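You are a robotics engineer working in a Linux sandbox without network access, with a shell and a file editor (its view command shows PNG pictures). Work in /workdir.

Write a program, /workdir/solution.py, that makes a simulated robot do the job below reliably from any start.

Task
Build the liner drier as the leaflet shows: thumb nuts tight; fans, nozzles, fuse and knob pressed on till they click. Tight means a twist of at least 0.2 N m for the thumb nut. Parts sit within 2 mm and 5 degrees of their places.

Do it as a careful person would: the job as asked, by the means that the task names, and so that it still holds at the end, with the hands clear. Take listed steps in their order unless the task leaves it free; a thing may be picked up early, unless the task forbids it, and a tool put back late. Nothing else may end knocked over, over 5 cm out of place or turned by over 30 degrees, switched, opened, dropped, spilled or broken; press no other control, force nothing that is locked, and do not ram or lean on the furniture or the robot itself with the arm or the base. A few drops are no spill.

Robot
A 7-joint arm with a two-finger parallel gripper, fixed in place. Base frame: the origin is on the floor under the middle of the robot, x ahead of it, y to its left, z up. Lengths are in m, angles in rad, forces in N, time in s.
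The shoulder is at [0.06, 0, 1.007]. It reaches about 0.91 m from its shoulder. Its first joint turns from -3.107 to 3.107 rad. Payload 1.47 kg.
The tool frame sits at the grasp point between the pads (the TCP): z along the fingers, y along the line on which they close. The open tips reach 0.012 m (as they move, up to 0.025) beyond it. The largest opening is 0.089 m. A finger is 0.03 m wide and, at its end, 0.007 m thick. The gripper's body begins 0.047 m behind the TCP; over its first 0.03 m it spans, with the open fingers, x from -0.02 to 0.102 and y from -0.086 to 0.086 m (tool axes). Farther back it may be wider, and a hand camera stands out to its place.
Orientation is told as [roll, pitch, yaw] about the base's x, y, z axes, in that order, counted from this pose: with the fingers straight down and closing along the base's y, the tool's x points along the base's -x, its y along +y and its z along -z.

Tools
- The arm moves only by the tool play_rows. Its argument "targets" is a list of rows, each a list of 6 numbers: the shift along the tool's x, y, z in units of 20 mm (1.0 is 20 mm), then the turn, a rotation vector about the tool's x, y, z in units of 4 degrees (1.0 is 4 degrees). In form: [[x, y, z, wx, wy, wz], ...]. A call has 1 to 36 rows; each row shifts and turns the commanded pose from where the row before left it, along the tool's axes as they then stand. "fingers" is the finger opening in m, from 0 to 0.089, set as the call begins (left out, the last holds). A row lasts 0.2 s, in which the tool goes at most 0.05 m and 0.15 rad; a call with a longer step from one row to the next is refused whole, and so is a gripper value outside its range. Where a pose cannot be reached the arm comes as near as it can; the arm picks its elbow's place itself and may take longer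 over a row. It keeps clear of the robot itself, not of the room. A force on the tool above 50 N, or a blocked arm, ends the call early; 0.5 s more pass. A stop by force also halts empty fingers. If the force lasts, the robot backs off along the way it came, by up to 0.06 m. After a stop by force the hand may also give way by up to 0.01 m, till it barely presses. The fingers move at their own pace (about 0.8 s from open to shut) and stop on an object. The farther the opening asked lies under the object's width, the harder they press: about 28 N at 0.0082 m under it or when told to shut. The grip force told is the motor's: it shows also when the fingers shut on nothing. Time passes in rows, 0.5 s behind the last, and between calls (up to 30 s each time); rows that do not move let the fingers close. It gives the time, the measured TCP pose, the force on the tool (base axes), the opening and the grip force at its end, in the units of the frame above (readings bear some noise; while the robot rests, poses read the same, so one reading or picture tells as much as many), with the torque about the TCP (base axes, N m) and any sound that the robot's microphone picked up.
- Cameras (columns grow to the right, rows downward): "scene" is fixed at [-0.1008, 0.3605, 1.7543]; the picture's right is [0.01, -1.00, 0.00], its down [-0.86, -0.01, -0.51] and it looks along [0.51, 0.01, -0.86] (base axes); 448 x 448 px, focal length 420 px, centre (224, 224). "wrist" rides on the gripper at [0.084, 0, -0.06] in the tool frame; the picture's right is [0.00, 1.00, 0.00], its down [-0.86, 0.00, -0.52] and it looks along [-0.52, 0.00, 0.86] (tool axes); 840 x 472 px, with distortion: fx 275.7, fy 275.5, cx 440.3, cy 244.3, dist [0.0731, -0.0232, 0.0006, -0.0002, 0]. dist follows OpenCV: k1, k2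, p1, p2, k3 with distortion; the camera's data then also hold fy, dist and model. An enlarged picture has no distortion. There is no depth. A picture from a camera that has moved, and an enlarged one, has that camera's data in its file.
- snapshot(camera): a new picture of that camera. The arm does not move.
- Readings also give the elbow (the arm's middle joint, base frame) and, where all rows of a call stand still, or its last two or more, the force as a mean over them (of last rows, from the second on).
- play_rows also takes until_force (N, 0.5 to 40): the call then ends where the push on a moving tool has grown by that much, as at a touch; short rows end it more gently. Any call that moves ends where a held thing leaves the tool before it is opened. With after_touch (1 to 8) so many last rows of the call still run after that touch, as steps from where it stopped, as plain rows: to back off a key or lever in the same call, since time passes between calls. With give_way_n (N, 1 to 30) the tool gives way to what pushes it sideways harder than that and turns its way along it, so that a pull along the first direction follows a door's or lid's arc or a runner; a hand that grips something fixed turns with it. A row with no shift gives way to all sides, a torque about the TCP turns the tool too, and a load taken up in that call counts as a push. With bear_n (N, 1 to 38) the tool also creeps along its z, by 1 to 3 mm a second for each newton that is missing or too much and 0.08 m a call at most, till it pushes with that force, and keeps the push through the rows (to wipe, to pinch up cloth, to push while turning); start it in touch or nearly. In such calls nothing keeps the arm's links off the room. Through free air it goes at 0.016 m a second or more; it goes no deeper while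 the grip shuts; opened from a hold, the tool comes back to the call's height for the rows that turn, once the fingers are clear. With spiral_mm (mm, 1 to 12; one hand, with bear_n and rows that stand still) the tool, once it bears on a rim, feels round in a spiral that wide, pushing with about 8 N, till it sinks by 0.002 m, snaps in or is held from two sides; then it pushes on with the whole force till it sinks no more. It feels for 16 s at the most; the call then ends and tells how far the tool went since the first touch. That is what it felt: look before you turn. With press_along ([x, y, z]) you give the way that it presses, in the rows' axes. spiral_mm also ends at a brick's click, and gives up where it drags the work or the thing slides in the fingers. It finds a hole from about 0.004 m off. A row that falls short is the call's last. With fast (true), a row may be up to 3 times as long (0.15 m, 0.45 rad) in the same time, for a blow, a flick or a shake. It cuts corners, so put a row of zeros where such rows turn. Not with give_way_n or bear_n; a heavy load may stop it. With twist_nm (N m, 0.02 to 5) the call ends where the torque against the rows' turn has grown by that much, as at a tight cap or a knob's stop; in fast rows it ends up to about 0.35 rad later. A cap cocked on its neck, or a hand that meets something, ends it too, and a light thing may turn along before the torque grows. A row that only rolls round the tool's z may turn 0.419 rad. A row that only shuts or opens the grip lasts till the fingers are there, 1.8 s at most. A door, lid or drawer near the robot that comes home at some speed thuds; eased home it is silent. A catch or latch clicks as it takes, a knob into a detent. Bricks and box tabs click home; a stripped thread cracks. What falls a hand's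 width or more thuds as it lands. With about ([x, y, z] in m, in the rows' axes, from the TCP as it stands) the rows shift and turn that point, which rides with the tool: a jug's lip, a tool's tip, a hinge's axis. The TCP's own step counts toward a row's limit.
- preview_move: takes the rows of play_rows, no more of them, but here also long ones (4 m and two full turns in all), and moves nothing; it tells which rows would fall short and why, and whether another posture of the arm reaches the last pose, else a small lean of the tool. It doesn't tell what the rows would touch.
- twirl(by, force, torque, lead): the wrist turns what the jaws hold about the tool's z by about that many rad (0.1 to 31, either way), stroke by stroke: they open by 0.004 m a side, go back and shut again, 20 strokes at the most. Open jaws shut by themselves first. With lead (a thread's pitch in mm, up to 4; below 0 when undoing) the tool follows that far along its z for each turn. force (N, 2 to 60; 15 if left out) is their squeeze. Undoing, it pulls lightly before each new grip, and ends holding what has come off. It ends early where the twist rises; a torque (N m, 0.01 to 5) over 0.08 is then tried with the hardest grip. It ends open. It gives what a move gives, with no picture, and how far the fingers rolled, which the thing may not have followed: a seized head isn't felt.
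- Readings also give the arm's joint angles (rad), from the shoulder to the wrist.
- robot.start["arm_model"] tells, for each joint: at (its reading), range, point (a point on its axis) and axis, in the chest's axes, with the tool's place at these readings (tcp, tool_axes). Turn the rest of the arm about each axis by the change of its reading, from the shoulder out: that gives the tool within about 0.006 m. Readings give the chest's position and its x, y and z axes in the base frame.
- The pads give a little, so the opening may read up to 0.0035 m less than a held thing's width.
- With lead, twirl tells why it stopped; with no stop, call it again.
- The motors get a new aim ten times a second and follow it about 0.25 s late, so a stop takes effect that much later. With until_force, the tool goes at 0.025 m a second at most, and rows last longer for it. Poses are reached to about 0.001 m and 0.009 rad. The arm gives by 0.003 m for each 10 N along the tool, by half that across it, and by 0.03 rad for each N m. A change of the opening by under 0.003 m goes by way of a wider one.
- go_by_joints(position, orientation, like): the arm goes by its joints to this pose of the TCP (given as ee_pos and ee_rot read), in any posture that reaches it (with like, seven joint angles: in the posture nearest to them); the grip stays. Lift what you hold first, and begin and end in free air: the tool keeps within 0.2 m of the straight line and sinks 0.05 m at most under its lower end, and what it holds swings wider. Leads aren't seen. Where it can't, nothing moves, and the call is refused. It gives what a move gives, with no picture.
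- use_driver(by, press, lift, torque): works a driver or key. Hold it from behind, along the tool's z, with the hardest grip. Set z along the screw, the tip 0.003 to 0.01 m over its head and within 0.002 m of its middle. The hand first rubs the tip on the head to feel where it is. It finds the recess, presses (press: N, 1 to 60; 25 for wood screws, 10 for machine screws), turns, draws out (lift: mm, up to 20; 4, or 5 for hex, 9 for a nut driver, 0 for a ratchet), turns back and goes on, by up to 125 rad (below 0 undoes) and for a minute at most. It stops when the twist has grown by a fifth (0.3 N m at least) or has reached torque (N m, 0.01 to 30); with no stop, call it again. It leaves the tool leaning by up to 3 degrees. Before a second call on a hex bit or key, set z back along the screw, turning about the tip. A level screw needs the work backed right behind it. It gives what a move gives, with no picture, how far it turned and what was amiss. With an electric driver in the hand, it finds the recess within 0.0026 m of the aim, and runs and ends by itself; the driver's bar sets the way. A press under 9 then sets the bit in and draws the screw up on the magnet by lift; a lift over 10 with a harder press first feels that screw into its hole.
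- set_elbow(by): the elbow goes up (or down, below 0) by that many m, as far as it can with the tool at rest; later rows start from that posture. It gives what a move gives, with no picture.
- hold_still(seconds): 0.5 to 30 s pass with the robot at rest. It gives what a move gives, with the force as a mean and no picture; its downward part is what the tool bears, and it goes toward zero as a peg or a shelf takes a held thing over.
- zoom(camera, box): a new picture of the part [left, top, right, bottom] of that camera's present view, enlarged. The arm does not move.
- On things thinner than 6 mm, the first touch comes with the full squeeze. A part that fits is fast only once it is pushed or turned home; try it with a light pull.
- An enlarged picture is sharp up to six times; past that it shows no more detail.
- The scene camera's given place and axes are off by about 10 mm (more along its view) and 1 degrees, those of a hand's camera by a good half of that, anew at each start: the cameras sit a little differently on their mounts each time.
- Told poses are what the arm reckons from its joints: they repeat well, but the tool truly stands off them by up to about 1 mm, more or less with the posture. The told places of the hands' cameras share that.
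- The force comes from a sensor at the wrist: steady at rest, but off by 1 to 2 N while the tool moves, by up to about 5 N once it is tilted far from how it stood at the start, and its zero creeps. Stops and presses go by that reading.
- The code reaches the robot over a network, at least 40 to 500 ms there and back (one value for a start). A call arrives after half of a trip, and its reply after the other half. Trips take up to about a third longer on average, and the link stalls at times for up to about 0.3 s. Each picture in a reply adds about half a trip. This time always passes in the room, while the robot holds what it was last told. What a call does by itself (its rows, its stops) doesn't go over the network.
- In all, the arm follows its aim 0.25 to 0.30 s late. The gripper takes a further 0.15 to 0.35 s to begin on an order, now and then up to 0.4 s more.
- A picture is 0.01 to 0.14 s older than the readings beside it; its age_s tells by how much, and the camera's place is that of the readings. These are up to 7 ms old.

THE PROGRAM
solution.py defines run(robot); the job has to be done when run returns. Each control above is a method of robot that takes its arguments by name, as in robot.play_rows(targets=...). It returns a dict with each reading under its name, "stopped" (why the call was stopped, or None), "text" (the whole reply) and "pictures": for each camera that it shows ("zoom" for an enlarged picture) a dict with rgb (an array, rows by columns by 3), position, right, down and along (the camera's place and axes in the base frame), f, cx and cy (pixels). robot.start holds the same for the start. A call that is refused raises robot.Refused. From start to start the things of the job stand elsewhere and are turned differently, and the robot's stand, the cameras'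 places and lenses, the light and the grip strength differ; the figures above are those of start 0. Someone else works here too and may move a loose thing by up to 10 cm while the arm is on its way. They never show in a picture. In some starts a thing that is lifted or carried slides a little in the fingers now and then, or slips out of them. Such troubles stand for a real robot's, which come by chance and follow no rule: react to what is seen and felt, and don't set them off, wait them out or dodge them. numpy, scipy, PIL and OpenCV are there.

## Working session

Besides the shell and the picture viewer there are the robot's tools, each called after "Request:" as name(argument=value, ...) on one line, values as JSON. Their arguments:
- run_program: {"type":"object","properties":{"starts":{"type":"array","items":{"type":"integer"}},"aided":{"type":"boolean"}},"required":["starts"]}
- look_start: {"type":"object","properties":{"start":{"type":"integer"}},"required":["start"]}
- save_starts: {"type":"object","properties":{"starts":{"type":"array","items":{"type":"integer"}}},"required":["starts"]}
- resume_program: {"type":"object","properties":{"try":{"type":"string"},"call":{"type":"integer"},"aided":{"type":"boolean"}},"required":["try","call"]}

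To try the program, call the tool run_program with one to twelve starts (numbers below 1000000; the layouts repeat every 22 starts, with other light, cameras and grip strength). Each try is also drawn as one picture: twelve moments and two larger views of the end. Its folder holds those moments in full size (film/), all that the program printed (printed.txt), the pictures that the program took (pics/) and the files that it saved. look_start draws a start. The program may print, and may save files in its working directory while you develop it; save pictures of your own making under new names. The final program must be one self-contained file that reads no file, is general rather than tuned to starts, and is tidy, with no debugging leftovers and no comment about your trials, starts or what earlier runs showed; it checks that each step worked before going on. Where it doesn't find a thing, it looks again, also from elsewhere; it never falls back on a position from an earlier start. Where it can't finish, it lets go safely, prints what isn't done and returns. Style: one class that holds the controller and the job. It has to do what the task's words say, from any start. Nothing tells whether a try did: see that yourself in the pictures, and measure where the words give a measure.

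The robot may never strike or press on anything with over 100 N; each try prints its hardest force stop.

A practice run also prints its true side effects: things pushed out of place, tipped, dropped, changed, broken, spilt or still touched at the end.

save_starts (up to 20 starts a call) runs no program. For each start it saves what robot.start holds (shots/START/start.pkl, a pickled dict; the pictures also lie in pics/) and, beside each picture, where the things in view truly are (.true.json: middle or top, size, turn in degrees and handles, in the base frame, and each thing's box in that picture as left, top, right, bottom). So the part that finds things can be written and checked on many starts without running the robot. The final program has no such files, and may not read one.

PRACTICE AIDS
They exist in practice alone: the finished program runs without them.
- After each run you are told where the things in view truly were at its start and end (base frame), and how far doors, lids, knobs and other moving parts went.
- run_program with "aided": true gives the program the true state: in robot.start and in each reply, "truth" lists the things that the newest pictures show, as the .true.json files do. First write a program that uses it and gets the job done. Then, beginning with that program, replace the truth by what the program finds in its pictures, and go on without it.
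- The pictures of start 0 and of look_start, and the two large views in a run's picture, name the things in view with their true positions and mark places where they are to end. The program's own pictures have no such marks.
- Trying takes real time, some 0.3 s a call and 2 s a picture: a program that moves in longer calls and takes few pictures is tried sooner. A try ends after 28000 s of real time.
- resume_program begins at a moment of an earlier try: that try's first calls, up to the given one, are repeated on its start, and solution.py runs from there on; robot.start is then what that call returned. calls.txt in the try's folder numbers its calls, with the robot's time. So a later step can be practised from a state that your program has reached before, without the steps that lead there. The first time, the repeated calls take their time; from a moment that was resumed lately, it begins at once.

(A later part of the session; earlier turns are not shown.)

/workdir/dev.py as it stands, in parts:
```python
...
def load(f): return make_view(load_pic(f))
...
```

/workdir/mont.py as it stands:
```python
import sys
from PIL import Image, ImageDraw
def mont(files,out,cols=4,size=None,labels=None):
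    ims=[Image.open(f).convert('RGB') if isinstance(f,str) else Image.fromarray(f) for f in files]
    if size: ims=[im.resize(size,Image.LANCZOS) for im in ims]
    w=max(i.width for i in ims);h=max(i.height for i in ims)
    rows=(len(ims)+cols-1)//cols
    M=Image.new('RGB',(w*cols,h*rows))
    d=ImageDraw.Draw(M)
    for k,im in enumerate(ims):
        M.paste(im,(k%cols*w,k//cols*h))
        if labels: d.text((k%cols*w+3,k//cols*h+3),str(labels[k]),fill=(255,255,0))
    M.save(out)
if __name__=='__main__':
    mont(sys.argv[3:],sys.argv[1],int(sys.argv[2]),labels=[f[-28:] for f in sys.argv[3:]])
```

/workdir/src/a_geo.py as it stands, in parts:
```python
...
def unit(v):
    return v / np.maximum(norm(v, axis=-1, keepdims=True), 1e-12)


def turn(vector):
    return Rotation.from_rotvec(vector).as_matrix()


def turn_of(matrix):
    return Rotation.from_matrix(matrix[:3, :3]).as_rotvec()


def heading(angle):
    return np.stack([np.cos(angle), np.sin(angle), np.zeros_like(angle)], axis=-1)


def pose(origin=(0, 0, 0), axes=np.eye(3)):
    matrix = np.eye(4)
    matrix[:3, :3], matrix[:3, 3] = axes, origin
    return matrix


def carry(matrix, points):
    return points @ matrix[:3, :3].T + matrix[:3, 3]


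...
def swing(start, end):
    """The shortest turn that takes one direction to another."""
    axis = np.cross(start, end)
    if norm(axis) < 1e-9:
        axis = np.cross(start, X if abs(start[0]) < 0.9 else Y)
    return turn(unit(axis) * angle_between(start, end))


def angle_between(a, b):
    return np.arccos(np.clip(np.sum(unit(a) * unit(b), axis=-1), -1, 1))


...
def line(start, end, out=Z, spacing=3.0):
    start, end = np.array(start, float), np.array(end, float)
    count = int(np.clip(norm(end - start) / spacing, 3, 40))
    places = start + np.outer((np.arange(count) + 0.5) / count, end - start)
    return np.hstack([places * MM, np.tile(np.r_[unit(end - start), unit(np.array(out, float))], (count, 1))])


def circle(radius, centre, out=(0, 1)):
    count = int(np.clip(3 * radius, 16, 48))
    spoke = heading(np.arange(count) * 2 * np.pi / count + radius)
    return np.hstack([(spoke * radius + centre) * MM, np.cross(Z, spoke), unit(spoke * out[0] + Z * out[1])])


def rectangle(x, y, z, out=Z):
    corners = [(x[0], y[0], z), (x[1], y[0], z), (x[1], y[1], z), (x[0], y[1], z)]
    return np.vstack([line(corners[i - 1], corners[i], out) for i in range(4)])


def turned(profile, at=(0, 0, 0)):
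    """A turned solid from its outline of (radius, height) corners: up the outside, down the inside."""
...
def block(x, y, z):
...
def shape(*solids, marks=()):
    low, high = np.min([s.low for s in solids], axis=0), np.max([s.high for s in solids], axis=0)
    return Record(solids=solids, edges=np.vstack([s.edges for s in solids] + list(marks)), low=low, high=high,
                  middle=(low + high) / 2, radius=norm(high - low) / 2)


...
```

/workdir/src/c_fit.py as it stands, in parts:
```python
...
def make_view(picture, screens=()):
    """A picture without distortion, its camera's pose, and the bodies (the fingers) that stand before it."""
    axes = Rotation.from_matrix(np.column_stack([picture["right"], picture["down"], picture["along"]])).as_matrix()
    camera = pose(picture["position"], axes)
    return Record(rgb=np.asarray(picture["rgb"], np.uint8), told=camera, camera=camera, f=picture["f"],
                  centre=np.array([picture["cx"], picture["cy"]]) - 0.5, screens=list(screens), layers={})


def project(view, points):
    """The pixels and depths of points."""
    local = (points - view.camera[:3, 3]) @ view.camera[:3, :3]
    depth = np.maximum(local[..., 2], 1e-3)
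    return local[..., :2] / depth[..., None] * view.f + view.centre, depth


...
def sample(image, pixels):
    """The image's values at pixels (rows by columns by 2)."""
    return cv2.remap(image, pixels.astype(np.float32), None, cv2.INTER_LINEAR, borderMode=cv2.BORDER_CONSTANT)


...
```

```bash
cd /workdir; cat > src/d_arm.py <<'E'
# ---------------------------------------------------------------- the arm

SHOULDER = np.array([0.06, 0, 1.007])
UPPER_ARM, FOREARM, FOREARM_BEND, WRIST_OFFSET, HAND_LENGTH = 0.2977, 0.3511, 0.2225, 0.076, 0.247
DOWN = np.diag([-1.0, 1, -1])
OUTWARD = np.diag([1.0, -1, -1])
ROLL_LIMIT = 2.65


def bearing(points):
    return np.arctan2(points[..., 1], points[..., 0] - SHOULDER[0])


def arm_terms(tool):
    """A tool pose as seen along the arm: bearing, radius, height, lean (two numbers) and roll. With no roll
    the camera faces away from the robot; joint 7 ends shortly before it faces the robot."""
    origin = tool[:3, 3]
    local = turn(-Z * bearing(origin)) @ tool[:3, :3]
    lean = swing(-Z, local[:, 2])
    side = lean.T @ local[:, 0]
    return np.r_[bearing(origin), np.hypot(*(origin - SHOULDER)[:2]), origin[2], turn_of(lean)[:2],
                 np.arctan2(side[1], side[0])]


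def tool_from(terms):
    angle, radius, height, lean_x, lean_y, roll = terms
    return pose(heading(angle) * radius + [SHOULDER[0], 0, height],
                turn(Z * angle) @ turn([lean_x, lean_y, 0]) @ turn(Z * roll) @ OUTWARD)


def posture(tools):
    """How the arm would stand, elbow up, for a stack of tool poses: its elbow and wrist, the length it has to
    spare, and the angles of joints 5, 6 and 7."""
    origin, fingers, camera_side = tools[:, :3, 3], tools[:, :3, 2], tools[:, :3, 0]
    neck = origin - HAND_LENGTH * fingers
    forearm = unit(neck - SHOULDER) + 0.3 * Z
    for _ in range(6):
        offset = unit(forearm - fingers * np.sum(forearm * fingers, axis=1, keepdims=True))
        wrist = neck - WRIST_OFFSET * offset
        span, way = norm(wrist - SHOULDER, axis=1, keepdims=True), unit(wrist - SHOULDER)
        level = unit(np.cross(way, Z))
        along = np.clip((UPPER_ARM ** 2 - FOREARM ** 2 + span ** 2) / (2 * span), -UPPER_ARM, UPPER_ARM)
        elbow = SHOULDER + way * along + np.cross(level, way) * np.sqrt(UPPER_ARM ** 2 - along ** 2)
        link = unit(wrist - elbow)
        forearm = link * np.cos(FOREARM_BEND) - np.cross(level, link) * np.sin(FOREARM_BEND)
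    hinge = np.cross(offset, fingers)
    return Record(elbow=elbow, wrist=wrist, span=span[:, 0], spare=UPPER_ARM + FOREARM - span[:, 0],
                  twist=angle_between(hinge, -level), bend=angle_between(forearm, fingers),
                  roll=angle_between(offset, camera_side))


E
cat > lib1.py <<'E'
from dev import *
class Arm:
    def __init__(s,robot):
        s.r=robot; s.take(robot.start); s.F=np.eye(4)
    def take(s,d):
        s.d=d; s.T=pose(d['ee_pos'],Rotation.from_euler('xyz',d['ee_rot']).as_matrix()@DOWN); s.q=np.array(d['joint angles']); return d
    def play(s,poses,**k):
        rows=[];T=s.T
        for P in poses:
            D=inv(T)@P; rows.append([float(x) for x in np.r_[D[:3,3]/0.02,turn_of(D)/rad(4)]]); T=P
        return s.take(s.r.play_rows(targets=rows,**k))
    def go(s,G,**k):
        a,b=arm_terms(s.T),arm_terms(G); d=b-a
        n=int(np.ceil(max(norm([d[0]*max(a[1],b[1]),d[1],d[2]])/0.04,(abs(d[0]+d[5])+norm(d[3:5]))/0.13,1)))
        P=[tool_from(a+d*(i+1)/n) for i in range(n)]
        for i in range(0,n,36): s.play(P[i:i+36],**k)
        e=inv(G)@s.T; p=posture(G[None])
        print('go',G[:3,3],'err',np.round(e[:3,3]*1000,1),np.round(turn_of(e)*1000),s.d['stopped'],s.q,'pred',np.round(np.r_[p.twist,p.bend,p.roll,p.spare],2))
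    def zoom_at(s,P,half=0.04):
        c=carry(s.T,np.array([0.084,0,-0.06])); A=s.T[:3,:3]@np.array([[0,1,0],[-.856,0,-.517],[-.517,0,.856]]).T
        v=A.T@(np.array(P)-c); x,y=v[:2]/v[2]; r2=x*x+y*y; k=1+0.0731*r2-0.0232*r2*r2
        u,w=440+275.6*x*k,244+275.6*y*k; h=max(39.5,275.6*half/v[2])
        return s.r.zoom(camera='wrist',box=[int(u-h*1.78),int(w-h),int(u+h*1.78),int(w+h)])
E
cat > solution.py <<'E'
import sys
sys.path.insert(0,'/workdir')
from lib1 import *
def run(robot):
    a=Arm(robot)
    a.go(tool_from([0.87,0.47,0.97,0,0,1.2]))
    def step(row,n=1,**k):
        T=a.T
        a.take(robot.play_rows(targets=[row]*n,**k)); D=inv(T)@a.T
        print('cmd mm',np.array(row[:3])*20*n,'mrad',np.round(np.array(row[3:])*70*n,1),'got',np.round(D[:3,3]*1000,1),np.round(turn_of(D)*1000,1),a.d['wrist_force'],a.d['time_s'])
    for i in range(2): step([0]*6)
    for i in range(4): step([0.025,0,0,0,0,0])
    for i in range(4): step([-0.025,0,0,0,0,0])
    for i in range(3): step([0,0.05,0,0,0,0])
    for i in range(3): step([0,-0.05,0,0,0,0])
    for i in range(2): step([0,0,0,0.1,0,0])
    for i in range(2): step([0,0,0,-0.1,0,0])
    for i in range(2): step([0,0,0.25,0,0,0],4)
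    for i in range(2): step([0,0,-0.25,0,0,0],4)
    for i in range(2): step([0,0,0.1,0,0,0],10,until_force=5)
    step([0]*6)
    sc=robot.start['pictures']['scene']
    for roll,w in ((-0.64,0.089),(-0.64,0.03),(-0.64+np.pi/2,0.03),(-0.64-np.pi/2,0.03)):
        a.go(tool_from([0.64,0.42,0.95,0,0,roll]),fingers=w); a.play([a.T]*3)
        v=a.T[:3,3]+[0,0,.13]-sc['position']; u=224+sc['f']*(v@sc['right'])/(v@sc['along']); w_=224+sc['f']*(v@sc['down'])/(v@sc['along'])
        robot.zoom(camera='scene',box=[int(u-105),max(0,int(w_-105)),int(u+105),max(0,int(w_-105))+210]); print(a.T[:3,3],a.d['ee_rot'])
    for t in ([0.2,0.7,0.95,0,0,0],[0.2,0.78,0.9,0,-0.5,0],[0.0,0.84,0.87,0,-0.9,0],[0.0,0.8,0.87,0.5,-0.7,0.5],[0.0,0.3,0.9,0,0,2.6],[1.5,0.3,0.9,0,0,-2.6],[1.2,0.45,0.92,0,0.7,-1.6],[1.2,0.45,0.92,0.7,0,-1.6],[1.2,0.45,0.92,0,-0.7,0],[1.2,0.45,0.92,0,0,0]):
        a.go(tool_from(t))
E
```

```text
(no output)
```

Request:
run_program(starts=[9])

```text
start 9: the program ran to its end; ended at 62 s after 50 calls; force stops 0; side effects: none; picture: runs/008_start9/film.png
truly, at the start (base frame, m): liner drier base middle [0.364, 0.378, 0.775], turned -44.0 degrees; fan motor middle [-0.03, 0.491, 0.765], turned 10.0 degrees; air duct middle [0.251, 0.623, 0.781], turned -15.0 degrees; heater barrel middle [0.007, 0.584, 0.766], turned -57.0 degrees; fan motor middle [0.558, 0.149, 0.773], turned -74.0 degrees; air duct middle [0.581, 0.247, 0.781], turned 40.0 degrees; heater barrel middle [0.494, 0.45, 0.758], turned -163.0 degrees; clamp bar middle [0.324, 0.144, 0.744], turned -64.0 degrees; air filter middle [0.073, 0.525, 0.754], turned -41.0 degrees; fan middle [0.269, 0.295, 0.748], turned 156.0 degrees; nozzle middle [0.144, 0.717, 0.782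], turned -19.0 degrees; thumb nut middle [0.014, 0.432, 0.746], turned -90.0 degrees; fan middle [0.14, 0.329, 0.748], turned 56.0 degrees; nozzle middle [0.515, 0.023, 0.782], turned 7.0 degrees; thumb nut middle [0.57, 0.069, 0.754], turned 39.0 degrees; timer knob middle [0.653, 0.091, 0.756], turned 123.0 degrees
truly, at the end (base frame, m): liner drier base middle [0.364, 0.378, 0.775], turned -44.0 degrees; fan motor middle [-0.03, 0.491, 0.765], turned 10.0 degrees; air duct middle [0.251, 0.623, 0.781], turned -15.0 degrees; heater barrel middle [0.007, 0.584, 0.766], turned -57.0 degrees; fan motor middle [0.558, 0.149, 0.773], turned -74.0 degrees; air duct middle [0.581, 0.247, 0.781], turned 40.0 degrees; heater barrel middle [0.494, 0.45, 0.758], turned -163.0 degrees; clamp bar middle [0.324, 0.144, 0.744], turned -64.0 degrees; air filter middle [0.073, 0.525, 0.754], turned -41.0 degrees; fan middle [0.269, 0.295, 0.748], turned 156.0 degrees; nozzle middle [0.144, 0.717, 0.782], turned -19.0 degrees; nozzle middle [0.515, 0.023, 0.782], turned 7.0 degrees; thumb nut middle [0.57, 0.069, 0.754], turned 39.0 degrees; timer knob middle [0.653, 0.091, 0.756], turned 123.0 degrees; worn pad middle [0.745, 0.252, 0.76], turned -45.0 degrees; pad board middle [0.745, 0.252, 0.744], turned -45.0 degrees
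 19.8] [ 1. -0. -0.] [0.5, -0.5, 0.0] 27.1
cmd mm [ 0.  0. 20.] mrad [0 0 0] got [ 0.3  0.  19.8] [-1.  0.  0.] [0.1, -0.5, 0.0] 29.7
cmd mm [0 0 0] mrad [0 0 0] got [ 0.  -0.  -0.2] [-0. -0. -0.] [0.2, 0.0, -0.6] 30.5
go [0.3969 0.2508 0.95  ] err [0.1 0.2 1.4] [ 2.  4. -4.] None [ 0.951 -0.154 -0.3    2.257 -0.052  1.028  0.679] pred [0.   1.04 0.64 0.26]
[0.397  0.2507 0.9489] [-0.002, 0.003, -3.137]
go [0.3969 0.2508 0.95  ] err [-0.2 -0.1  0.1] [-5. -0.  6.] None [ 0.949 -0.148 -0.295  2.246 -0.054  1.044  0.691] pred [0.   1.04 0.64 0.26]
[0.3967 0.2509 0.9499] [0.005, -0.002, 3.136]
go [0.3969 0.2508 0.95  ] err [-0.3  0.1  0.2] [-4.  0. -5.] None [ 1.018 -0.157 -0.363  2.251 -0.068  1.035 -0.881] pred [0.   1.04 0.93 0.26]
[0.3969 0.2505 0.9498] [0.004, 0.0, -1.567]
go [0.3969 0.2508 0.95  ] err [ 0.6 -0.2 -0.2] [-3. -6.  5.] None [ 0.799 -0.147 -0.157  2.25  -0.019  1.037  2.229] pred [0.   1.04 2.21 0.26]
[0.3971 0.2501 0.9502] [0.004, -0.006, 1.569]
go [0.746  0.1391 0.95  ] err [-2.3 -0.7  0.5] [-0.  5.  1.] None [ 0.159  1.129  0.241  0.349 -0.22   1.667  0.044] pred [ 0.    1.64  0.   -0.  ]
go [0.8245 0.155  0.9   ] err [-26.7  -0.4 -51.4] [   2. -320.    2.] None [ 0.218  1.391  0.255 -0.056 -0.257  1.623  0.003] pred [0.   0.61 0.   0.05]
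go [0.9  0.   0.87] err [ -25.4 -142.6 -130.8] [ 102. -700. -176.] None [ 0.215  1.4    0.251 -0.063 -0.258  1.606 -0.002] pred [0.   0.02 0.   0.05]
go [0.86 0.   0.87] err [  39.2 -163.3  -23.3] [-248. -632.  257.] None [ 0.204  1.393  0.258 -0.044 -0.253  1.59  -0.007] pred [1.08 0.59 1.38 0.05]
go [0.36 0.   0.9 ] err [-291.8  337.8  -29.5] [-236.  104. 2374.] None [ 0.204  1.403  0.26  -0.063 -0.251  1.599 -0.026] pred [0.   0.93 2.6  0.38]
go [0.0812 0.2992 0.9   ] err [ 452.8 -553.6  -30.1] [  133.   158. -1302.] None [ 0.216  1.401  0.258 -0.065 -0.251  1.609 -0.007] pred [0.   0.93 2.6  0.38]
go [0.2231 0.4194 0.92  ] err [571.1   3.4   4.8] [ 738.  278. -498.] None [ 0.293  1.389  0.25  -0.065 -0.244  1.698  0.12 ] pred [0.   1.86 1.6  0.08]
go [0.2231 0.4194 0.92  ] err [ 424.7    0.6 -370.9] [-113.  783. -549.] None [ 0.302  1.393  0.253 -0.075 -0.239  1.71   0.138] pred [0.71 1.24 0.94 0.22]
go [0.2231 0.4194 0.92  ] err [ -1.2 561.8 -14.1] [-387. -520.  982.] None [ 0.307  1.389  0.253 -0.07  -0.237  1.707  0.134] pred [3.14 0.22 3.14 0.27]
go [0.2231 0.4194 0.92  ] err [ -4.4 554.6 -10.6] [ -25.  104. 1032.] None [ 0.319  1.381  0.25  -0.058 -0.239  1.716  0.14 ] pred [0.   0.96 0.   0.24]
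```

```bash
cd /workdir; head -32 runs/008_start9/printed.txt; python3 mont.py v/a.png 4 runs/008_start9/pics/*zoom.png; tail -14 runs/008_start9/calls.txt
```

```text
go [0.3631 0.3592 0.97  ] err [0.2 0.2 0.4] [7. 0. 0.] None [ 1.066  0.007 -0.197  2.025  0.003  1.117 -1.203] pred [0.   1.11 1.2  0.2 ]
cmd mm [0 0 0] mrad [0 0 0] got [-0.3 -0.3 -0.4] [-0. -2.  0.] [0.1, -0.2, -0.1] 3.2
cmd mm [0 0 0] mrad [0 0 0] got [-0.  -0.  -0.1] [-0.  0.  0.] [-0.2, -0.1, 0.0] 4.0
cmd mm [0.5 0.  0. ] mrad [0 0 0] got [0.  0.  0.1] [-0.  0.  0.] [0.0, -0.3, -0.1] 4.9
cmd mm [0.5 0.  0. ] mrad [0 0 0] got [ 0.9  0.5 -0. ] [-0.  0.  0.] [-0.2, -0.2, 0.1] 5.7
cmd mm [0.5 0.  0. ] mrad [0 0 0] got [ 0.4 -0.7  0. ] [-0. -0. -2.] [0.1, -0.1, -0.1] 6.5
cmd mm [0.5 0.  0. ] mrad [0 0 0] got [ 0.9  0.6 -0.2] [-2.  0.  1.] [0.2, 0.0, -0.2] 7.3
cmd mm [-0.5  0.   0. ] mrad [0 0 0] got [-0.7 -0.7  0.1] [ 2. -0. -0.] [0.1, -0.3, -0.1] 8.1
cmd mm [-0.5  0.   0. ] mrad [0 0 0] got [-0.  -0.  -0.2] [-0. -0. -0.] [0.2, -0.1, 0.0] 8.9
cmd mm [-0.5  0.   0. ] mrad [0 0 0] got [-0.6  1.1  0.1] [-0. -0. -0.] [0.0, -0.5, -0.1] 9.8
cmd mm [-0.5  0.   0. ] mrad [0 0 0] got [-0.8 -1.   0.5] [-0. -0. -0.] [-0.2, 0.0, 0.0] 10.6
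cmd mm [0. 1. 0.] mrad [0 0 0] got [ 0.1  1.7 -0.4] [-2.  2.  1.] [0.2, -0.2, -0.2] 11.4
cmd mm [0. 1. 0.] mrad [0 0 0] got [-0.6  0.8 -0. ] [ 2. -2.  0.] [0.1, -0.3, 0.0] 12.2
cmd mm [0. 1. 0.] mrad [0 0 0] got [ 0.9  0.5 -0. ] [-0.  0.  0.] [0.3, -0.5, 0.0] 13.0
cmd mm [ 0. -1.  0.] mrad [0 0 0] got [-0.1 -0.   0. ] [-0.  0.  0.] [0.2, -0.4, 0.1] 13.9
cmd mm [ 0. -1.  0.] mrad [0 0 0] got [-0.2 -1.3 -0.1] [-0.  0.  0.] [0.2, -0.3, 0.1] 14.7
cmd mm [ 0. -1.  0.] mrad [0 0 0] got [-0.2 -1.7  0.2] [-0. -0. -2.] [0.2, -0.1, -0.4] 15.5
cmd mm [0 0 0] mrad [7. 0. 0.] got [-0.   0.2 -0.1] [0. 0. 2.] [0.4, 0.3, -0.4] 16.3
cmd mm [0 0 0] mrad [7. 0. 0.] got [-0.1  0.2 -0.2] [ 5.   7.  -0.1] [-0.1, 0.0, -0.2] 17.1
cmd mm [0 0 0] mrad [-7.  0.  0.] got [ 0.1 -0.3  0.3] [-5.  -6.  -1.9] [0.1, -0.2, -0.2] 18.0
cmd mm [0 0 0] mrad [-7.  0.  0.] got [ 0.   0.1 -0.2] [-2.  1.  2.] [0.1, -0.1, -0.3] 18.8
cmd mm [ 0.  0. 20.] mrad [0 0 0] got [ 0.3  0.5 20.6] [ 2. -2. -1.] [0.0, -0.2, 0.1] 20.2
cmd mm [ 0.  0. 20.] mrad [0 0 0] got [-0.1 -0.  19.7] [-0. -0. -0.] [0.2, -0.3, -0.1] 21.6
cmd mm [  0.   0. -20.] mrad [0 0 0] got [ -0.4  -0.3 -20. ] [-2.  2.  1.] [0.3, -0.3, -0.2] 23.0
cmd mm [  0.   0. -20.] mrad [0 0 0] got [  0.2  -0.2 -19.8] [-1.  0.  0.] [0.2, 0.1, -0.2] 24.4
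cmd mm [ 0.  0. 20.] mrad [0 0 0] got [ 0.2  0.4 19.8] [ 1. -0. -0.] [0.5, -0.5, 0.0] 27.1
cmd mm [ 0.  0. 20.] mrad [0 0 0] got [ 0.3  0.  19.8] [-1.  0.  0.] [0.1, -0.5, 0.0] 29.7
cmd mm [0 0 0] mrad [0 0 0] got [ 0.  -0.  -0.2] [-0. -0. -0.] [0.2, 0.0, -0.6] 30.5
go [0.3969 0.2508 0.95  ] err [0.1 0.2 1.4] [ 2.  4. -4.] None [ 0.951 -0.154 -0.3    2.257 -0.052  1.028  0.679] pred [0.   1.04 0.64 0.26]
[0.397  0.2507 0.9489] [-0.002, 0.003, -3.137]
go [0.3969 0.2508 0.95  ] err [-0.2 -0.1  0.1] [-5. -0.  6.] None [ 0.949 -0.148 -0.295  2.246 -0.054  1.044  0.691] pred [0.   1.04 0.64 0.26]
[0.3967 0.2509 0.9499] [0.005, -0.002, 3.136]
37 42.9 s zoom
38 48.5 s play_rows
39 49.8 s play_rows
40 49.8 s zoom
41 54.2 s play_rows
42 55.3 s play_rows
43 56.2 s play_rows
44 57.1 s play_rows
45 57.9 s play_rows
46 58.7 s play_rows
47 59.7 s play_rows
48 60.5 s play_rows
49 61.4 s play_rows
50 62.2 s play_rows
```

View /workdir/v/a.png

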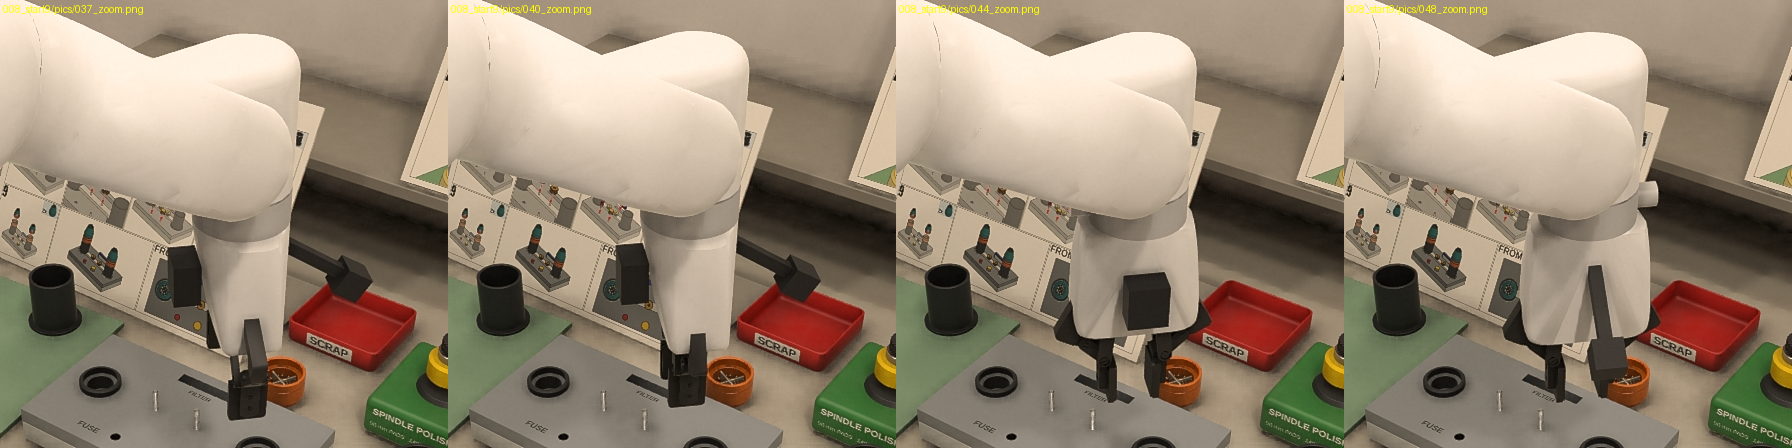

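```bash
cd /workdir
cat > src/b_models.py <<'E'
# ---------------------------------------------------------------- the kit, the bench and the hand

BENCH_TOP, BOARD_THICKNESS, BASE_HEIGHT = 0.74, 0.008, 0.045
WELLS, STUDS, FUSE_HOLE, KNOB_SHAFT, SLOT = (-100, 100), (-26, 26), (-35, -58), (35, -58), (0, 60)


def pin(radius, height, at):
    return turned([(0, 0.12), (radius, 0.12), (radius, height - 1.1), (radius - 1, height), (0, height)], (*at, 0))


BASE = shape(block((-144.8, 144.8), (-79.8, 79.8), (-17.7, 0)),
             *[turned([(23, 0.12), (23, 6.7), (19, 7.8), (19, 0.12)], (x, 0, 0)) for x in WELLS],
             *[pin(3, 26.2, (x, 0)) for x in STUDS], pin(3, 12.1, KNOB_SHAFT),
             marks=[circle(14.4, (x, 0, 0)) for x in WELLS]
             + [circle(5.4, (*FUSE_HOLE, 0)), rectangle((-35.65, 35.65), (53.35, 66.65), 0)])

BOARD = shape(block((-125, 125), (-135, 135), (0, 8)))
BOARD_SPACING = 0.62


def tip_reach(width):
    """How far the finger tips stand beyond the TCP at this opening."""
    return np.sqrt(0.055 ** 2 - (width / 2 - 0.009) ** 2) - 0.030


def finger_blocks(width):
    half, tip = width / 2 / MM, tip_reach(width) / MM
    steps = ((0, 7, 17.5, 0, 15.5), (0, 13.5, 40, 17.5, 15.5), (0, 22, 50, 40, 16), (4, 34, 70, 50, 16))
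    return [block((-x, x), (side * (half + inner), side * (half + outer)), (tip - back, tip - front))
            for inner, outer, back, front, x in steps for side in (-1, 1)]


def hand_blocks(width):
    knuckles = max(width / 2 / MM + 42, 62)
    return [block((-21, 21), (-52, 52), (-80, -47)), block((-16, 16), (-knuckles, knuckles), (-95, -47)),
            block((-38, 38), (-55, 55), (-135, -80)), block((-52, -20), (-18, 18), (-110, -62)),
            block((66, 108), (-16, 16), (-85, -47)), block((30, 70), (-8, 8), (-115, -72)),
            block((-45, 45), (-45, 45), (-290, -135))]


def skin(blocks, spacing):
    """Points spread over the faces of blocks."""
    clouds = []
    for solid in blocks:
        ticks = [np.linspace(a, b, int(np.ceil((b - a) / spacing)) + 1) for a, b in zip(solid.low, solid.high)]
        grid = np.stack(np.meshgrid(*ticks, indexing="ij"), axis=-1).reshape(-1, 3)
        clouds.append(grid[np.any(np.isclose(grid, solid.low) | np.isclose(grid, solid.high), axis=1)])
    return np.vstack(clouds)


E
cat > src/e_find.py <<'E'
# ---------------------------------------------------------------- finding things

def hues(rgb, white):
    """Red and blue against green, as logarithms, with the light's cast taken out."""
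    light = np.log(rgb.astype(np.float32) + 6) - np.log(np.float32(white) / np.mean(white))
    return np.stack([light[..., 0] - light[..., 1], light[..., 2] - light[..., 1]], axis=-1)


def grid_on(frame, x_range, y_range, cell):
    x, y = np.meshgrid(np.arange(*x_range, cell), np.arange(*y_range, cell))
    return carry(frame, np.dstack([x, y, np.zeros_like(x)]))


def find_bench(view):
    """The frame midway between the two parts boards (x toward the beige one, y toward the back), and how well
    the view's colours bear that out."""
    tint = hues(cv2.blur(view.rgb, (3, 3)), np.median(view.rgb.reshape(-1, 3), axis=0))
    boards = np.dstack([norm(tint - hue, axis=-1) < 0.11 for hue in ((-0.29, -0.19), (0.07, -0.24))]).astype(np.float32)
    cell, best = 0.01, (-1, None)
    gap = int(round(BOARD_SPACING / cell))
    for yaw in rad(np.arange(0, 360, 2)):
        frame = pose([0.4, 0.2, BENCH_TOP + BOARD_THICKNESS], turn(Z * yaw))
        grid = grid_on(frame, (-1, 1), (-0.7, 0.7), cell)
        cover = cv2.blur(sample(boards, project(view, grid)[0]), (25, 27))
        score = cover[:, :-gap, 0] + cover[:, gap:, 1]
        row, column = np.unravel_index(score.argmax(), score.shape)
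        if score[row, column] > best[0]:
            middle = (grid[row, column] + grid[row, column + gap]) / 2
            best = score[row, column], pose(middle - Z * BOARD_THICKNESS, frame[:3, :3])
    return best[1], best[0] / 2


E
cat > t3.py <<'E'
from dev import *
for i in range(20):
    s=pickle.load(open(f'shots/{i}/start.pkl','rb')); v=make_view(s['pictures']['scene'])
    t=json.load(open(f'shots/{i}/pics/000_scene.true.json'))['things']
    B,sc=find_bench(v)
    f=[x for x in t if x['name']=='air filter'][0]
    tint=hues(cv2.blur(v.rgb,(3,3)),np.median(v.rgb.reshape(-1,3),axis=0))
    c=[np.median(sample(tint,project(v,grid_on(B,(u-.1,u+.1),(-.1,.1),.01))[0]).reshape(-1,2),axis=0) for u in (-.31,.31)]
    print(i,B[:2,3],round(np.degrees(turn_of(B)[2])),round(sc,2),carry(inv(B),np.array(f['centre']))[:2],np.round(c,2).ravel())
E
time python3 t3.py
```

```text
0 [1.2665 0.4116] -124 0.1 [ 0.5324 -0.9527] [-0.   -0.01  0.03  0.02]
1 [0.7886 0.3831] -130 0.21 [ 0.379  -0.6461] [ 0.02 -0.01  0.08 -0.13]
2 [1.1335 0.205 ] -152 0.07 [ 0.7882 -0.6808] [ 0.01  0.01  0.05 -0.01]
3 [0.4191 0.3206] -44 0.13 [-0.3461 -0.0751] [-0.2  -0.11  0.06 -0.12]
4 [1.2757 0.3788] -128 0.09 [ 0.6289 -1.0019] [0.02 0.02 0.03 0.03]
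5 [1.1358 0.8302] 176 0.08 [0.9977 0.3226] [0.   0.   0.03 0.03]
6 [1.1672 0.5148] 146 0.08 [0.82   0.6481] [0.06 0.04 0.07 0.03]
7 [0.4677 0.3709] -44 0.52 [-0.3537 -0.0912] [-0.19 -0.12  0.06 -0.15]
8 [0.499  0.2017] -44 0.22 [-0.3371 -0.0972] [-0.2  -0.11  0.05 -0.13]
9 [0.4259 0.3955] -38 0.05 [-0.3578 -0.1152] [-0.21 -0.09  0.04 -0.1 ]
10 [1.1539 0.2542] -150 0.07 [ 0.6964 -0.6536] [ 0.02 -0.02  0.04 -0.01]
11 [0.5398 0.0948] -96 0.12 [-0.2539 -0.131 ] [-0.11 -0.04  0.07 -0.12]
12 [0.4836 0.2722] -44 0.55 [-0.3257 -0.0868] [-0.21 -0.11  0.06 -0.15]
13 [1.189  0.1244] -156 0.08 [ 0.8152 -0.6275] [ 0.01 -0.09  0.05  0.01]
14 [ 0.8892 -0.1339] 134 0.18 [0.9472 0.1087] [ 0.04  0.01  0.09 -0.14]
15 [0.5349 0.233 ] -46 0.18 [-0.3368 -0.107 ] [-0.2  -0.1   0.06 -0.12]
16 [0.4901 0.3077] -44 0.55 [-0.3056 -0.0666] [-0.21 -0.12  0.05 -0.14]
17 [1.0963 0.2748] -164 0.08 [ 0.8616 -0.4865] [-0.04 -0.1   0.03 -0.06]
18 [0.8419 1.0316] -166 0.12 [0.768  0.3688] [0.   0.   0.02 0.04]
19 [1.0334 0.4492] -156 0.06 [ 0.8128 -0.4252] [ 0.    0.   -0.   -0.14]
real	0m4.794s
user	0m4.714s
sys	0m0.130s
```

```bash
cd /workdir; sed -i 's/< 0.11 for hue in ((-0.29, -0.19), (0.07, -0.24))/< 0.06 for hue in ((-0.2, -0.11), (0.055, -0.135))/' src/e_find.py; time python3 t3.py
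```

```text
0 [0.464  0.3308] -42 0.78 [-0.327  -0.0627] [-0.18 -0.09  0.08 -0.12]
1 [0.3621 0.3479] -44 0.79 [-0.3357 -0.1016] [-0.19 -0.1   0.08 -0.13]
2 [0.4412 0.2714] -44 0.73 [-0.3468 -0.1061] [-0.18 -0.09  0.06 -0.11]
3 [0.4164 0.327 ] -46 0.77 [-0.3367 -0.0896] [-0.2  -0.11  0.06 -0.12]
4 [0.406  0.3561] -42 0.69 [-0.3244 -0.0985] [-0.18 -0.08  0.09 -0.12]
5 [0.4102 0.4265] -44 0.66 [-0.3154 -0.094 ] [-0.16 -0.07  0.09 -0.1 ]
6 [1.3747 0.3268] 142 0.01 [1.052  0.6833] [ 0.06 -0.05  0.08  0.03]
7 [0.4667 0.3756] -46 0.68 [-0.3462 -0.106 ] [-0.19 -0.12  0.06 -0.15]
8 [0.492  0.2055] -46 0.72 [-0.326  -0.1065] [-0.21 -0.11  0.05 -0.13]
9 [0.365  0.3434] -48 0.73 [-0.3303 -0.0955] [-0.21 -0.09  0.05 -0.11]
10 [0.5148 0.297 ] -46 0.67 [-0.3279 -0.0877] [-0.16 -0.09  0.09 -0.12]
11 [0.5  0.05] -90 0.62 [-0.311 -0.064] [-0.19 -0.1   0.07 -0.12]
12 [0.4861 0.2692] -46 0.74 [-0.3263 -0.0978] [-0.21 -0.11  0.06 -0.15]
13 [0.4707 0.1988] -46 0.71 [-0.316  -0.0865] [-0.17 -0.08  0.09 -0.11]
14 [0.4513 0.3052] -46 0.75 [-0.3272 -0.0987] [-0.17 -0.1   0.09 -0.13]
15 [0.5349 0.233 ] -46 0.74 [-0.3368 -0.107 ] [-0.2  -0.1   0.06 -0.12]
16 [0.4829 0.3146] -44 0.78 [-0.2956 -0.0666] [-0.21 -0.12  0.05 -0.14]
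17 [0.4518 0.3335] -46 0.69 [-0.3442 -0.1095] [-0.18 -0.07  0.07 -0.11]
18 [0.455  0.3033] -48 0.64 [-0.3172 -0.0763] [-0.18 -0.08  0.07 -0.1 ]
19 [0.4094 0.3342] -46 0.67 [-0.3267 -0.0896] [-0.18 -0.09  0.08 -0.11]
real	0m5.120s
user	0m5.157s
sys	0m0.077s
```

```bash
cd /workdir; cat > t3b.py <<'E'
from dev import *
for i in range(20):
    s=pickle.load(open(f'shots/{i}/start.pkl','rb')); v=make_view(s['pictures']['scene'])
    t=json.load(open(f'shots/{i}/pics/000_scene.true.json'))['things']
    f=[x for x in t if x['name']=='air filter'][0]
    R=turn(Z*rad(-90 if i==11 else -45)); B=pose(np.array(f['centre'])+R@[.325,.092,-.01],R)
    out=[]
    for mode in (0,1):
        px=v.rgb.reshape(-1,3)
        tint=hues(cv2.blur(v.rgb,(3,3)),np.ones(3))
        lum=v.rgb.sum(2)
        ref=np.median(tint.reshape(-1,2),axis=0) if mode==0 else np.median(tint[lum>np.percentile(lum,55)],axis=0)
        c=[np.median(sample(tint-ref,project(v,grid_on(B,*u,.01))[0]).reshape(-1,2),axis=0) for u in (((-.41,-.21),(-.1,.1)),((.21,.41),(-.1,.1)),((-.2,.5),(-.2,-.15)))]
        out+=[np.round(c,2).ravel()]
    print(i,*out)
E
python3 t3b.py
```

```text
0 [-0.21 -0.12  0.05 -0.14  0.01 -0.02] [-0.21 -0.11  0.05 -0.14  0.   -0.01]
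1 [-0.21 -0.11  0.05 -0.14  0.   -0.01] [-0.21 -0.11  0.05 -0.13  0.   -0.  ]
2 [-0.2  -0.1   0.05 -0.12  0.01 -0.01] [-0.19 -0.1   0.05 -0.12  0.01 -0.01]
3 [-0.2  -0.13  0.05 -0.14  0.   -0.02] [-0.2  -0.12  0.05 -0.13  0.   -0.01]
4 [-0.21 -0.1   0.06 -0.15  0.   -0.01] [-0.21 -0.1   0.06 -0.15  0.   -0.01]
5 [-0.19 -0.1   0.05 -0.13  0.01 -0.01] [-0.19 -0.1   0.05 -0.13  0.01 -0.02]
6 [-0.21 -0.12  0.05 -0.13  0.01 -0.01] [-0.21 -0.12  0.05 -0.13  0.01 -0.01]
7 [-0.17 -0.12  0.06 -0.16  0.01 -0.02] [-0.18 -0.11  0.05 -0.15  0.   -0.01]
8 [-0.21 -0.12  0.05 -0.14  0.   -0.02] [-0.21 -0.11  0.05 -0.13  0.   -0.01]
9 [-0.21 -0.12  0.05 -0.13  0.   -0.01] [-0.2  -0.13  0.05 -0.14  0.01 -0.02]
10 [-0.19 -0.11  0.06 -0.14  0.01 -0.02] [-0.19 -0.11  0.06 -0.14  0.01 -0.02]
11 [-0.21 -0.11  0.05 -0.13  0.   -0.01] [-0.2  -0.11  0.05 -0.14  0.   -0.02]
12 [-0.22 -0.11  0.05 -0.15  0.   -0.02] [-0.22 -0.1   0.05 -0.15  0.   -0.01]
13 [-0.21 -0.11  0.05 -0.14  0.01 -0.02] [-0.21 -0.11  0.05 -0.15  0.01 -0.02]
14 [-0.2  -0.12  0.06 -0.15  0.01 -0.02] [-0.21 -0.12  0.06 -0.15  0.   -0.02]
15 [-0.2  -0.1   0.05 -0.13  0.01 -0.01] [-0.2  -0.1   0.05 -0.13  0.01 -0.01]
16 [-0.21 -0.12  0.05 -0.14  0.   -0.02] [-0.21 -0.11  0.05 -0.13  0.   -0.01]
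17 [-0.2  -0.1   0.05 -0.14  0.01 -0.02] [-0.2  -0.11  0.05 -0.14  0.01 -0.02]
18 [-0.21 -0.1   0.05 -0.12  0.   -0.01] [-0.21 -0.1   0.05 -0.12  0.   -0.01]
19 [-0.21 -0.12  0.05 -0.14  0.   -0.01] [-0.21 -0.11  0.05 -0.14 -0.   -0.01]
```

```bash
cd /workdir; python3 - <<'E'
s=open('src/e_find.py').read()
a=s.index('def hues');b=s.index('def grid_on')
s=s[:a]+'''def hues(rgb):
    """Red and blue against green, as logarithms."""
    light = np.log(rgb.astype(np.float32) + 6)
    return np.stack([light[..., 0] - light[..., 1], light[..., 2] - light[..., 1]], axis=-1)


def cast_of(rgb):
    """The hue that grey things have in this picture."""
    return np.median(hues(cv2.blur(rgb, (3, 3))).reshape(-1, 2), axis=0)


'''+s[b:]
s=s.replace("hues(cv2.blur(view.rgb, (3, 3)), np.median(view.rgb.reshape(-1, 3), axis=0))","hues(cv2.blur(view.rgb, (3, 3))) - cast_of(view.rgb)").replace("(0.055, -0.135)","(0.05, -0.14)")
open('src/e_find.py','w').write(s)
E
cat > src/f_map.py <<'E'
# ---------------------------------------------------------------- the height map of the bench

CELL, MAP_CORNER, MAP_SIZE = 0.002, np.array([-0.9, -0.7]), (1000, 700)


def cells_of(bench, points):
    flat = (points[..., :2] - bench[:2, 3]) @ bench[:2, :2]
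    index = np.clip(np.rint((flat - MAP_CORNER) / CELL).astype(int), 0, np.subtract(MAP_SIZE, 1))
    return index[..., 0], index[..., 1]


def raise_map(heights, bench, points):
    np.maximum.at(heights, cells_of(bench, points), points[:, 2].astype(np.float32))


def widened(heights, margin):
    size = 2 * int(round(margin / CELL)) + 1
    return cv2.dilate(heights, cv2.getStructuringElement(cv2.MORPH_ELLIPSE, (size, size)))


def headroom(heights, bench, tools, points):
    """For each of a stack of poses, how far the lowest of the points that it carries stays over the map."""
    world = np.einsum("nij,pj->npi", tools[:, :3, :3], points, optimize=True) + tools[:, None, :3, 3]
    return (world[..., 2] - heights[cells_of(bench, world)]).min(axis=1)


E
cat > src/g_job.py <<'E'
class Builder:
    def __init__(self, robot):
        self.robot = robot
        self.note(robot.start)
        self.lens = robot.start["pictures"]["wrist"]
        self.mount = inv(self.tool) @ make_view(self.lens).told
        self.correction = np.eye(4)
        self.opening = self.width

    def note(self, reply):
        self.reply = reply
        self.tool = pose(reply["ee_pos"], Rotation.from_euler("xyz", reply["ee_rot"]).as_matrix() @ DOWN)
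        self.width, self.joints = reply["grip_width"], np.array(reply["joint angles"])
        return reply

    def play(self, path, **options):
        rows, last = [], self.tool
        for target in path:
            step, last = inv(last) @ target, target
            rows.append(np.r_[step[:3, 3] / 0.02, turn_of(step) / rad(4)].tolist())
        return self.note(self.robot.play_rows(targets=rows, **options))

    def sweep(self, goal):
        start, change = arm_terms(self.tool), arm_terms(goal) - arm_terms(self.tool)
        length = norm([change[0] * max(start[1], start[1] + change[1]), change[1], change[2]])
        count = int(max(length / 0.04, (abs(change[0] + change[5]) + norm(change[3:5])) / 0.13)) + 1
        path = [tool_from(start + change * (i + 1) / count) for i in range(count)]
        for i in range(0, count, 36):
            self.play(path[i:i + 36])
        p=posture(goal[None]); e=inv(goal)@self.tool
        print('go',arm_terms(goal).round(2),'err',(norm(e[:3,3])*1000).round(1),self.joints.round(2),np.round(np.r_[p.twist,p.bend,p.roll,p.spare],2))

    def look(self, points):
        """An enlarged picture from the hand camera that takes in the points."""
        lens, local = self.lens, carry(inv(self.tool @ self.mount @ self.correction), points)
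        flat = np.clip(local[:, :2] / np.maximum(local[:, 2:], 0.01), -1.5, 1.5)
        square = np.sum(flat ** 2, axis=1, keepdims=True)
        pixels = flat * (1 + lens["dist"][0] * square + lens["dist"][1] * square ** 2) * lens["f"] + [lens["cx"], lens["cy"]]
        size = np.array(lens["rgb"].shape[1::-1])
        low, high = np.clip(pixels.min(axis=0), 0, size), np.clip(pixels.max(axis=0), 0, size)
        half = size / 2 * max(np.max((high - low) / size), 1 / 6)
        middle = np.clip((low + high) / 2, half, size - half)
        box = np.rint(np.r_[middle - half, middle + half]).astype(int).tolist()
        picture = self.robot.zoom(camera="wrist", box=box)["pictures"]["zoom"]
        view = make_view(picture, [(shape(*finger_blocks(self.width)), self.tool)])
        view.camera, view.tool, view.width = view.told @ self.correction, self.tool, self.width
        return view

    def viewpoints(self, target, distances, slants):
        """Tool poses that the arm reaches and that show the target, with the direction of the sight line."""
        leans = [(x, -y) for y in (-0.3, 0, 0.2, 0.4, 0.6, 0.8) for x in (-0.3, 0, 0.3)]
        axes = np.array([tool_from([bearing(target), 1, 0, *lean, roll])[:3, :3]
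                         for lean in leans for roll in np.linspace(-2.4, 2.4, 17)])
        tools, sights = [], []
        for distance in distances:
            for slant in slants:
                sight = axes @ [-np.sin(slant), 0, np.cos(slant)]
                stack = np.tile(np.eye(4), (len(axes), 1, 1))
                stack[:, :3, :3], stack[:, :3, 3] = axes, target - distance * sight - axes @ self.mount[:3, 3]
                tools, sights = tools + [stack], sights + [sight]
        tools, sights = np.vstack(tools), np.vstack(sights)
        arm = posture(tools)
        good = (arm.spare > 0.015) & (arm.span > 0.27) & (arm.roll < ROLL_LIMIT) & (arm.twist < 0.9) & (arm.bend > 0.3)
        good &= norm(tools[:, :2, 3] - SHOULDER[:2], axis=1) > 0.24
        good[good] = headroom(self.wide, self.bench, tools[good], skin(finger_blocks(0.089) + hand_blocks(0.089), 0.02)) > 0.03
        return tools[good], sights[good]

    def effort(self, tools):
        return 0.5 * Rotation.from_matrix(self.tool[:3, :3].T @ tools[:, :3, :3]).magnitude() + angle_between(tools[:, :3, 2], -Z)

    def scan(self):
        views = []
        stations = np.linspace(-0.43, 0.6, 9)
        if carry(inv(self.bench), self.tool[:3, 3])[0] > 0:
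            stations = stations[::-1]
        for station in stations:
            target = carry(self.bench, X * station)
            tools, sights = self.viewpoints(target, (0.4,), (0.1, 0.22))
            cost = 2 * angle_between(sights, -Z) - 3 * np.abs(tools[:, :3, 1] @ self.bench[:3, 1]) + 0.3 * self.effort(tools)
            self.sweep(tools[cost.argmin()])
            views.append(self.look(carry(self.bench, np.array([[station + x, y, 0] for x, y in ((-0.15, 0), (0.15, 0), (0, -0.27), (0, 0.27))]))))
        return views

    def gather(self):
        self.bench, score = find_bench(make_view(self.robot.start["pictures"]["scene"]))
        self.wide = np.full(MAP_SIZE, 0.86, np.float32)
        v = np.arange(MAP_SIZE[1]) * CELL + MAP_CORNER[1]
        self.wide = np.maximum(self.wide, np.clip(0.74 + (v - 0.17) * 2.5, 0, 1.1)[None].astype(np.float32))
        views = self.scan()
        b = self.robot.start["truth"][0]
        base = pose([*b["centre"][:2], 0.785], turn(Z * rad(b["yaw"])))
        cal = []
        for roll, lean, slant in ((2.2, 0, .4), (0.8, 0.45, .45), (-0.8, 0, .4), (-2.2, 0.3, .4)):
            tools, sights = self.viewpoints(base[:3, 3], (0.25,), (slant,))
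            terms = np.array([arm_terms(t) for t in tools])
            self.sweep(tools[(np.abs(terms[:, 5] - roll) + 2 * norm(terms[:, 3:5] - [0, -lean], axis=1)).argmin()])
            cal.append(self.look(carry(base, np.array([[x, y, 0] for x in (-0.125, 0.125) for y in (-0.06, 0.06)]))))
        self.play([self.tool] * 5, fingers=0.03)
        fing = self.look(carry(self.tool, skin(finger_blocks(0.03)[:4], 0.01)))
        import pickle
        pickle.dump(dict(views=views, cal=cal, fing=fing, bench=self.bench, base=base, mount=self.mount, truth=self.robot.start["truth"], start=self.robot.start), open("data.pkl", "wb"))


def run(robot):
    Builder(robot).gather()
E
cat > build.sh <<'E'
#!/bin/bash
cd /workdir; cat src/*.py > solution.py; python3 -m py_compile solution.py && wc -l solution.py
E
chmod +x build.sh; ./build.sh
```

```text
555 solution.py
```

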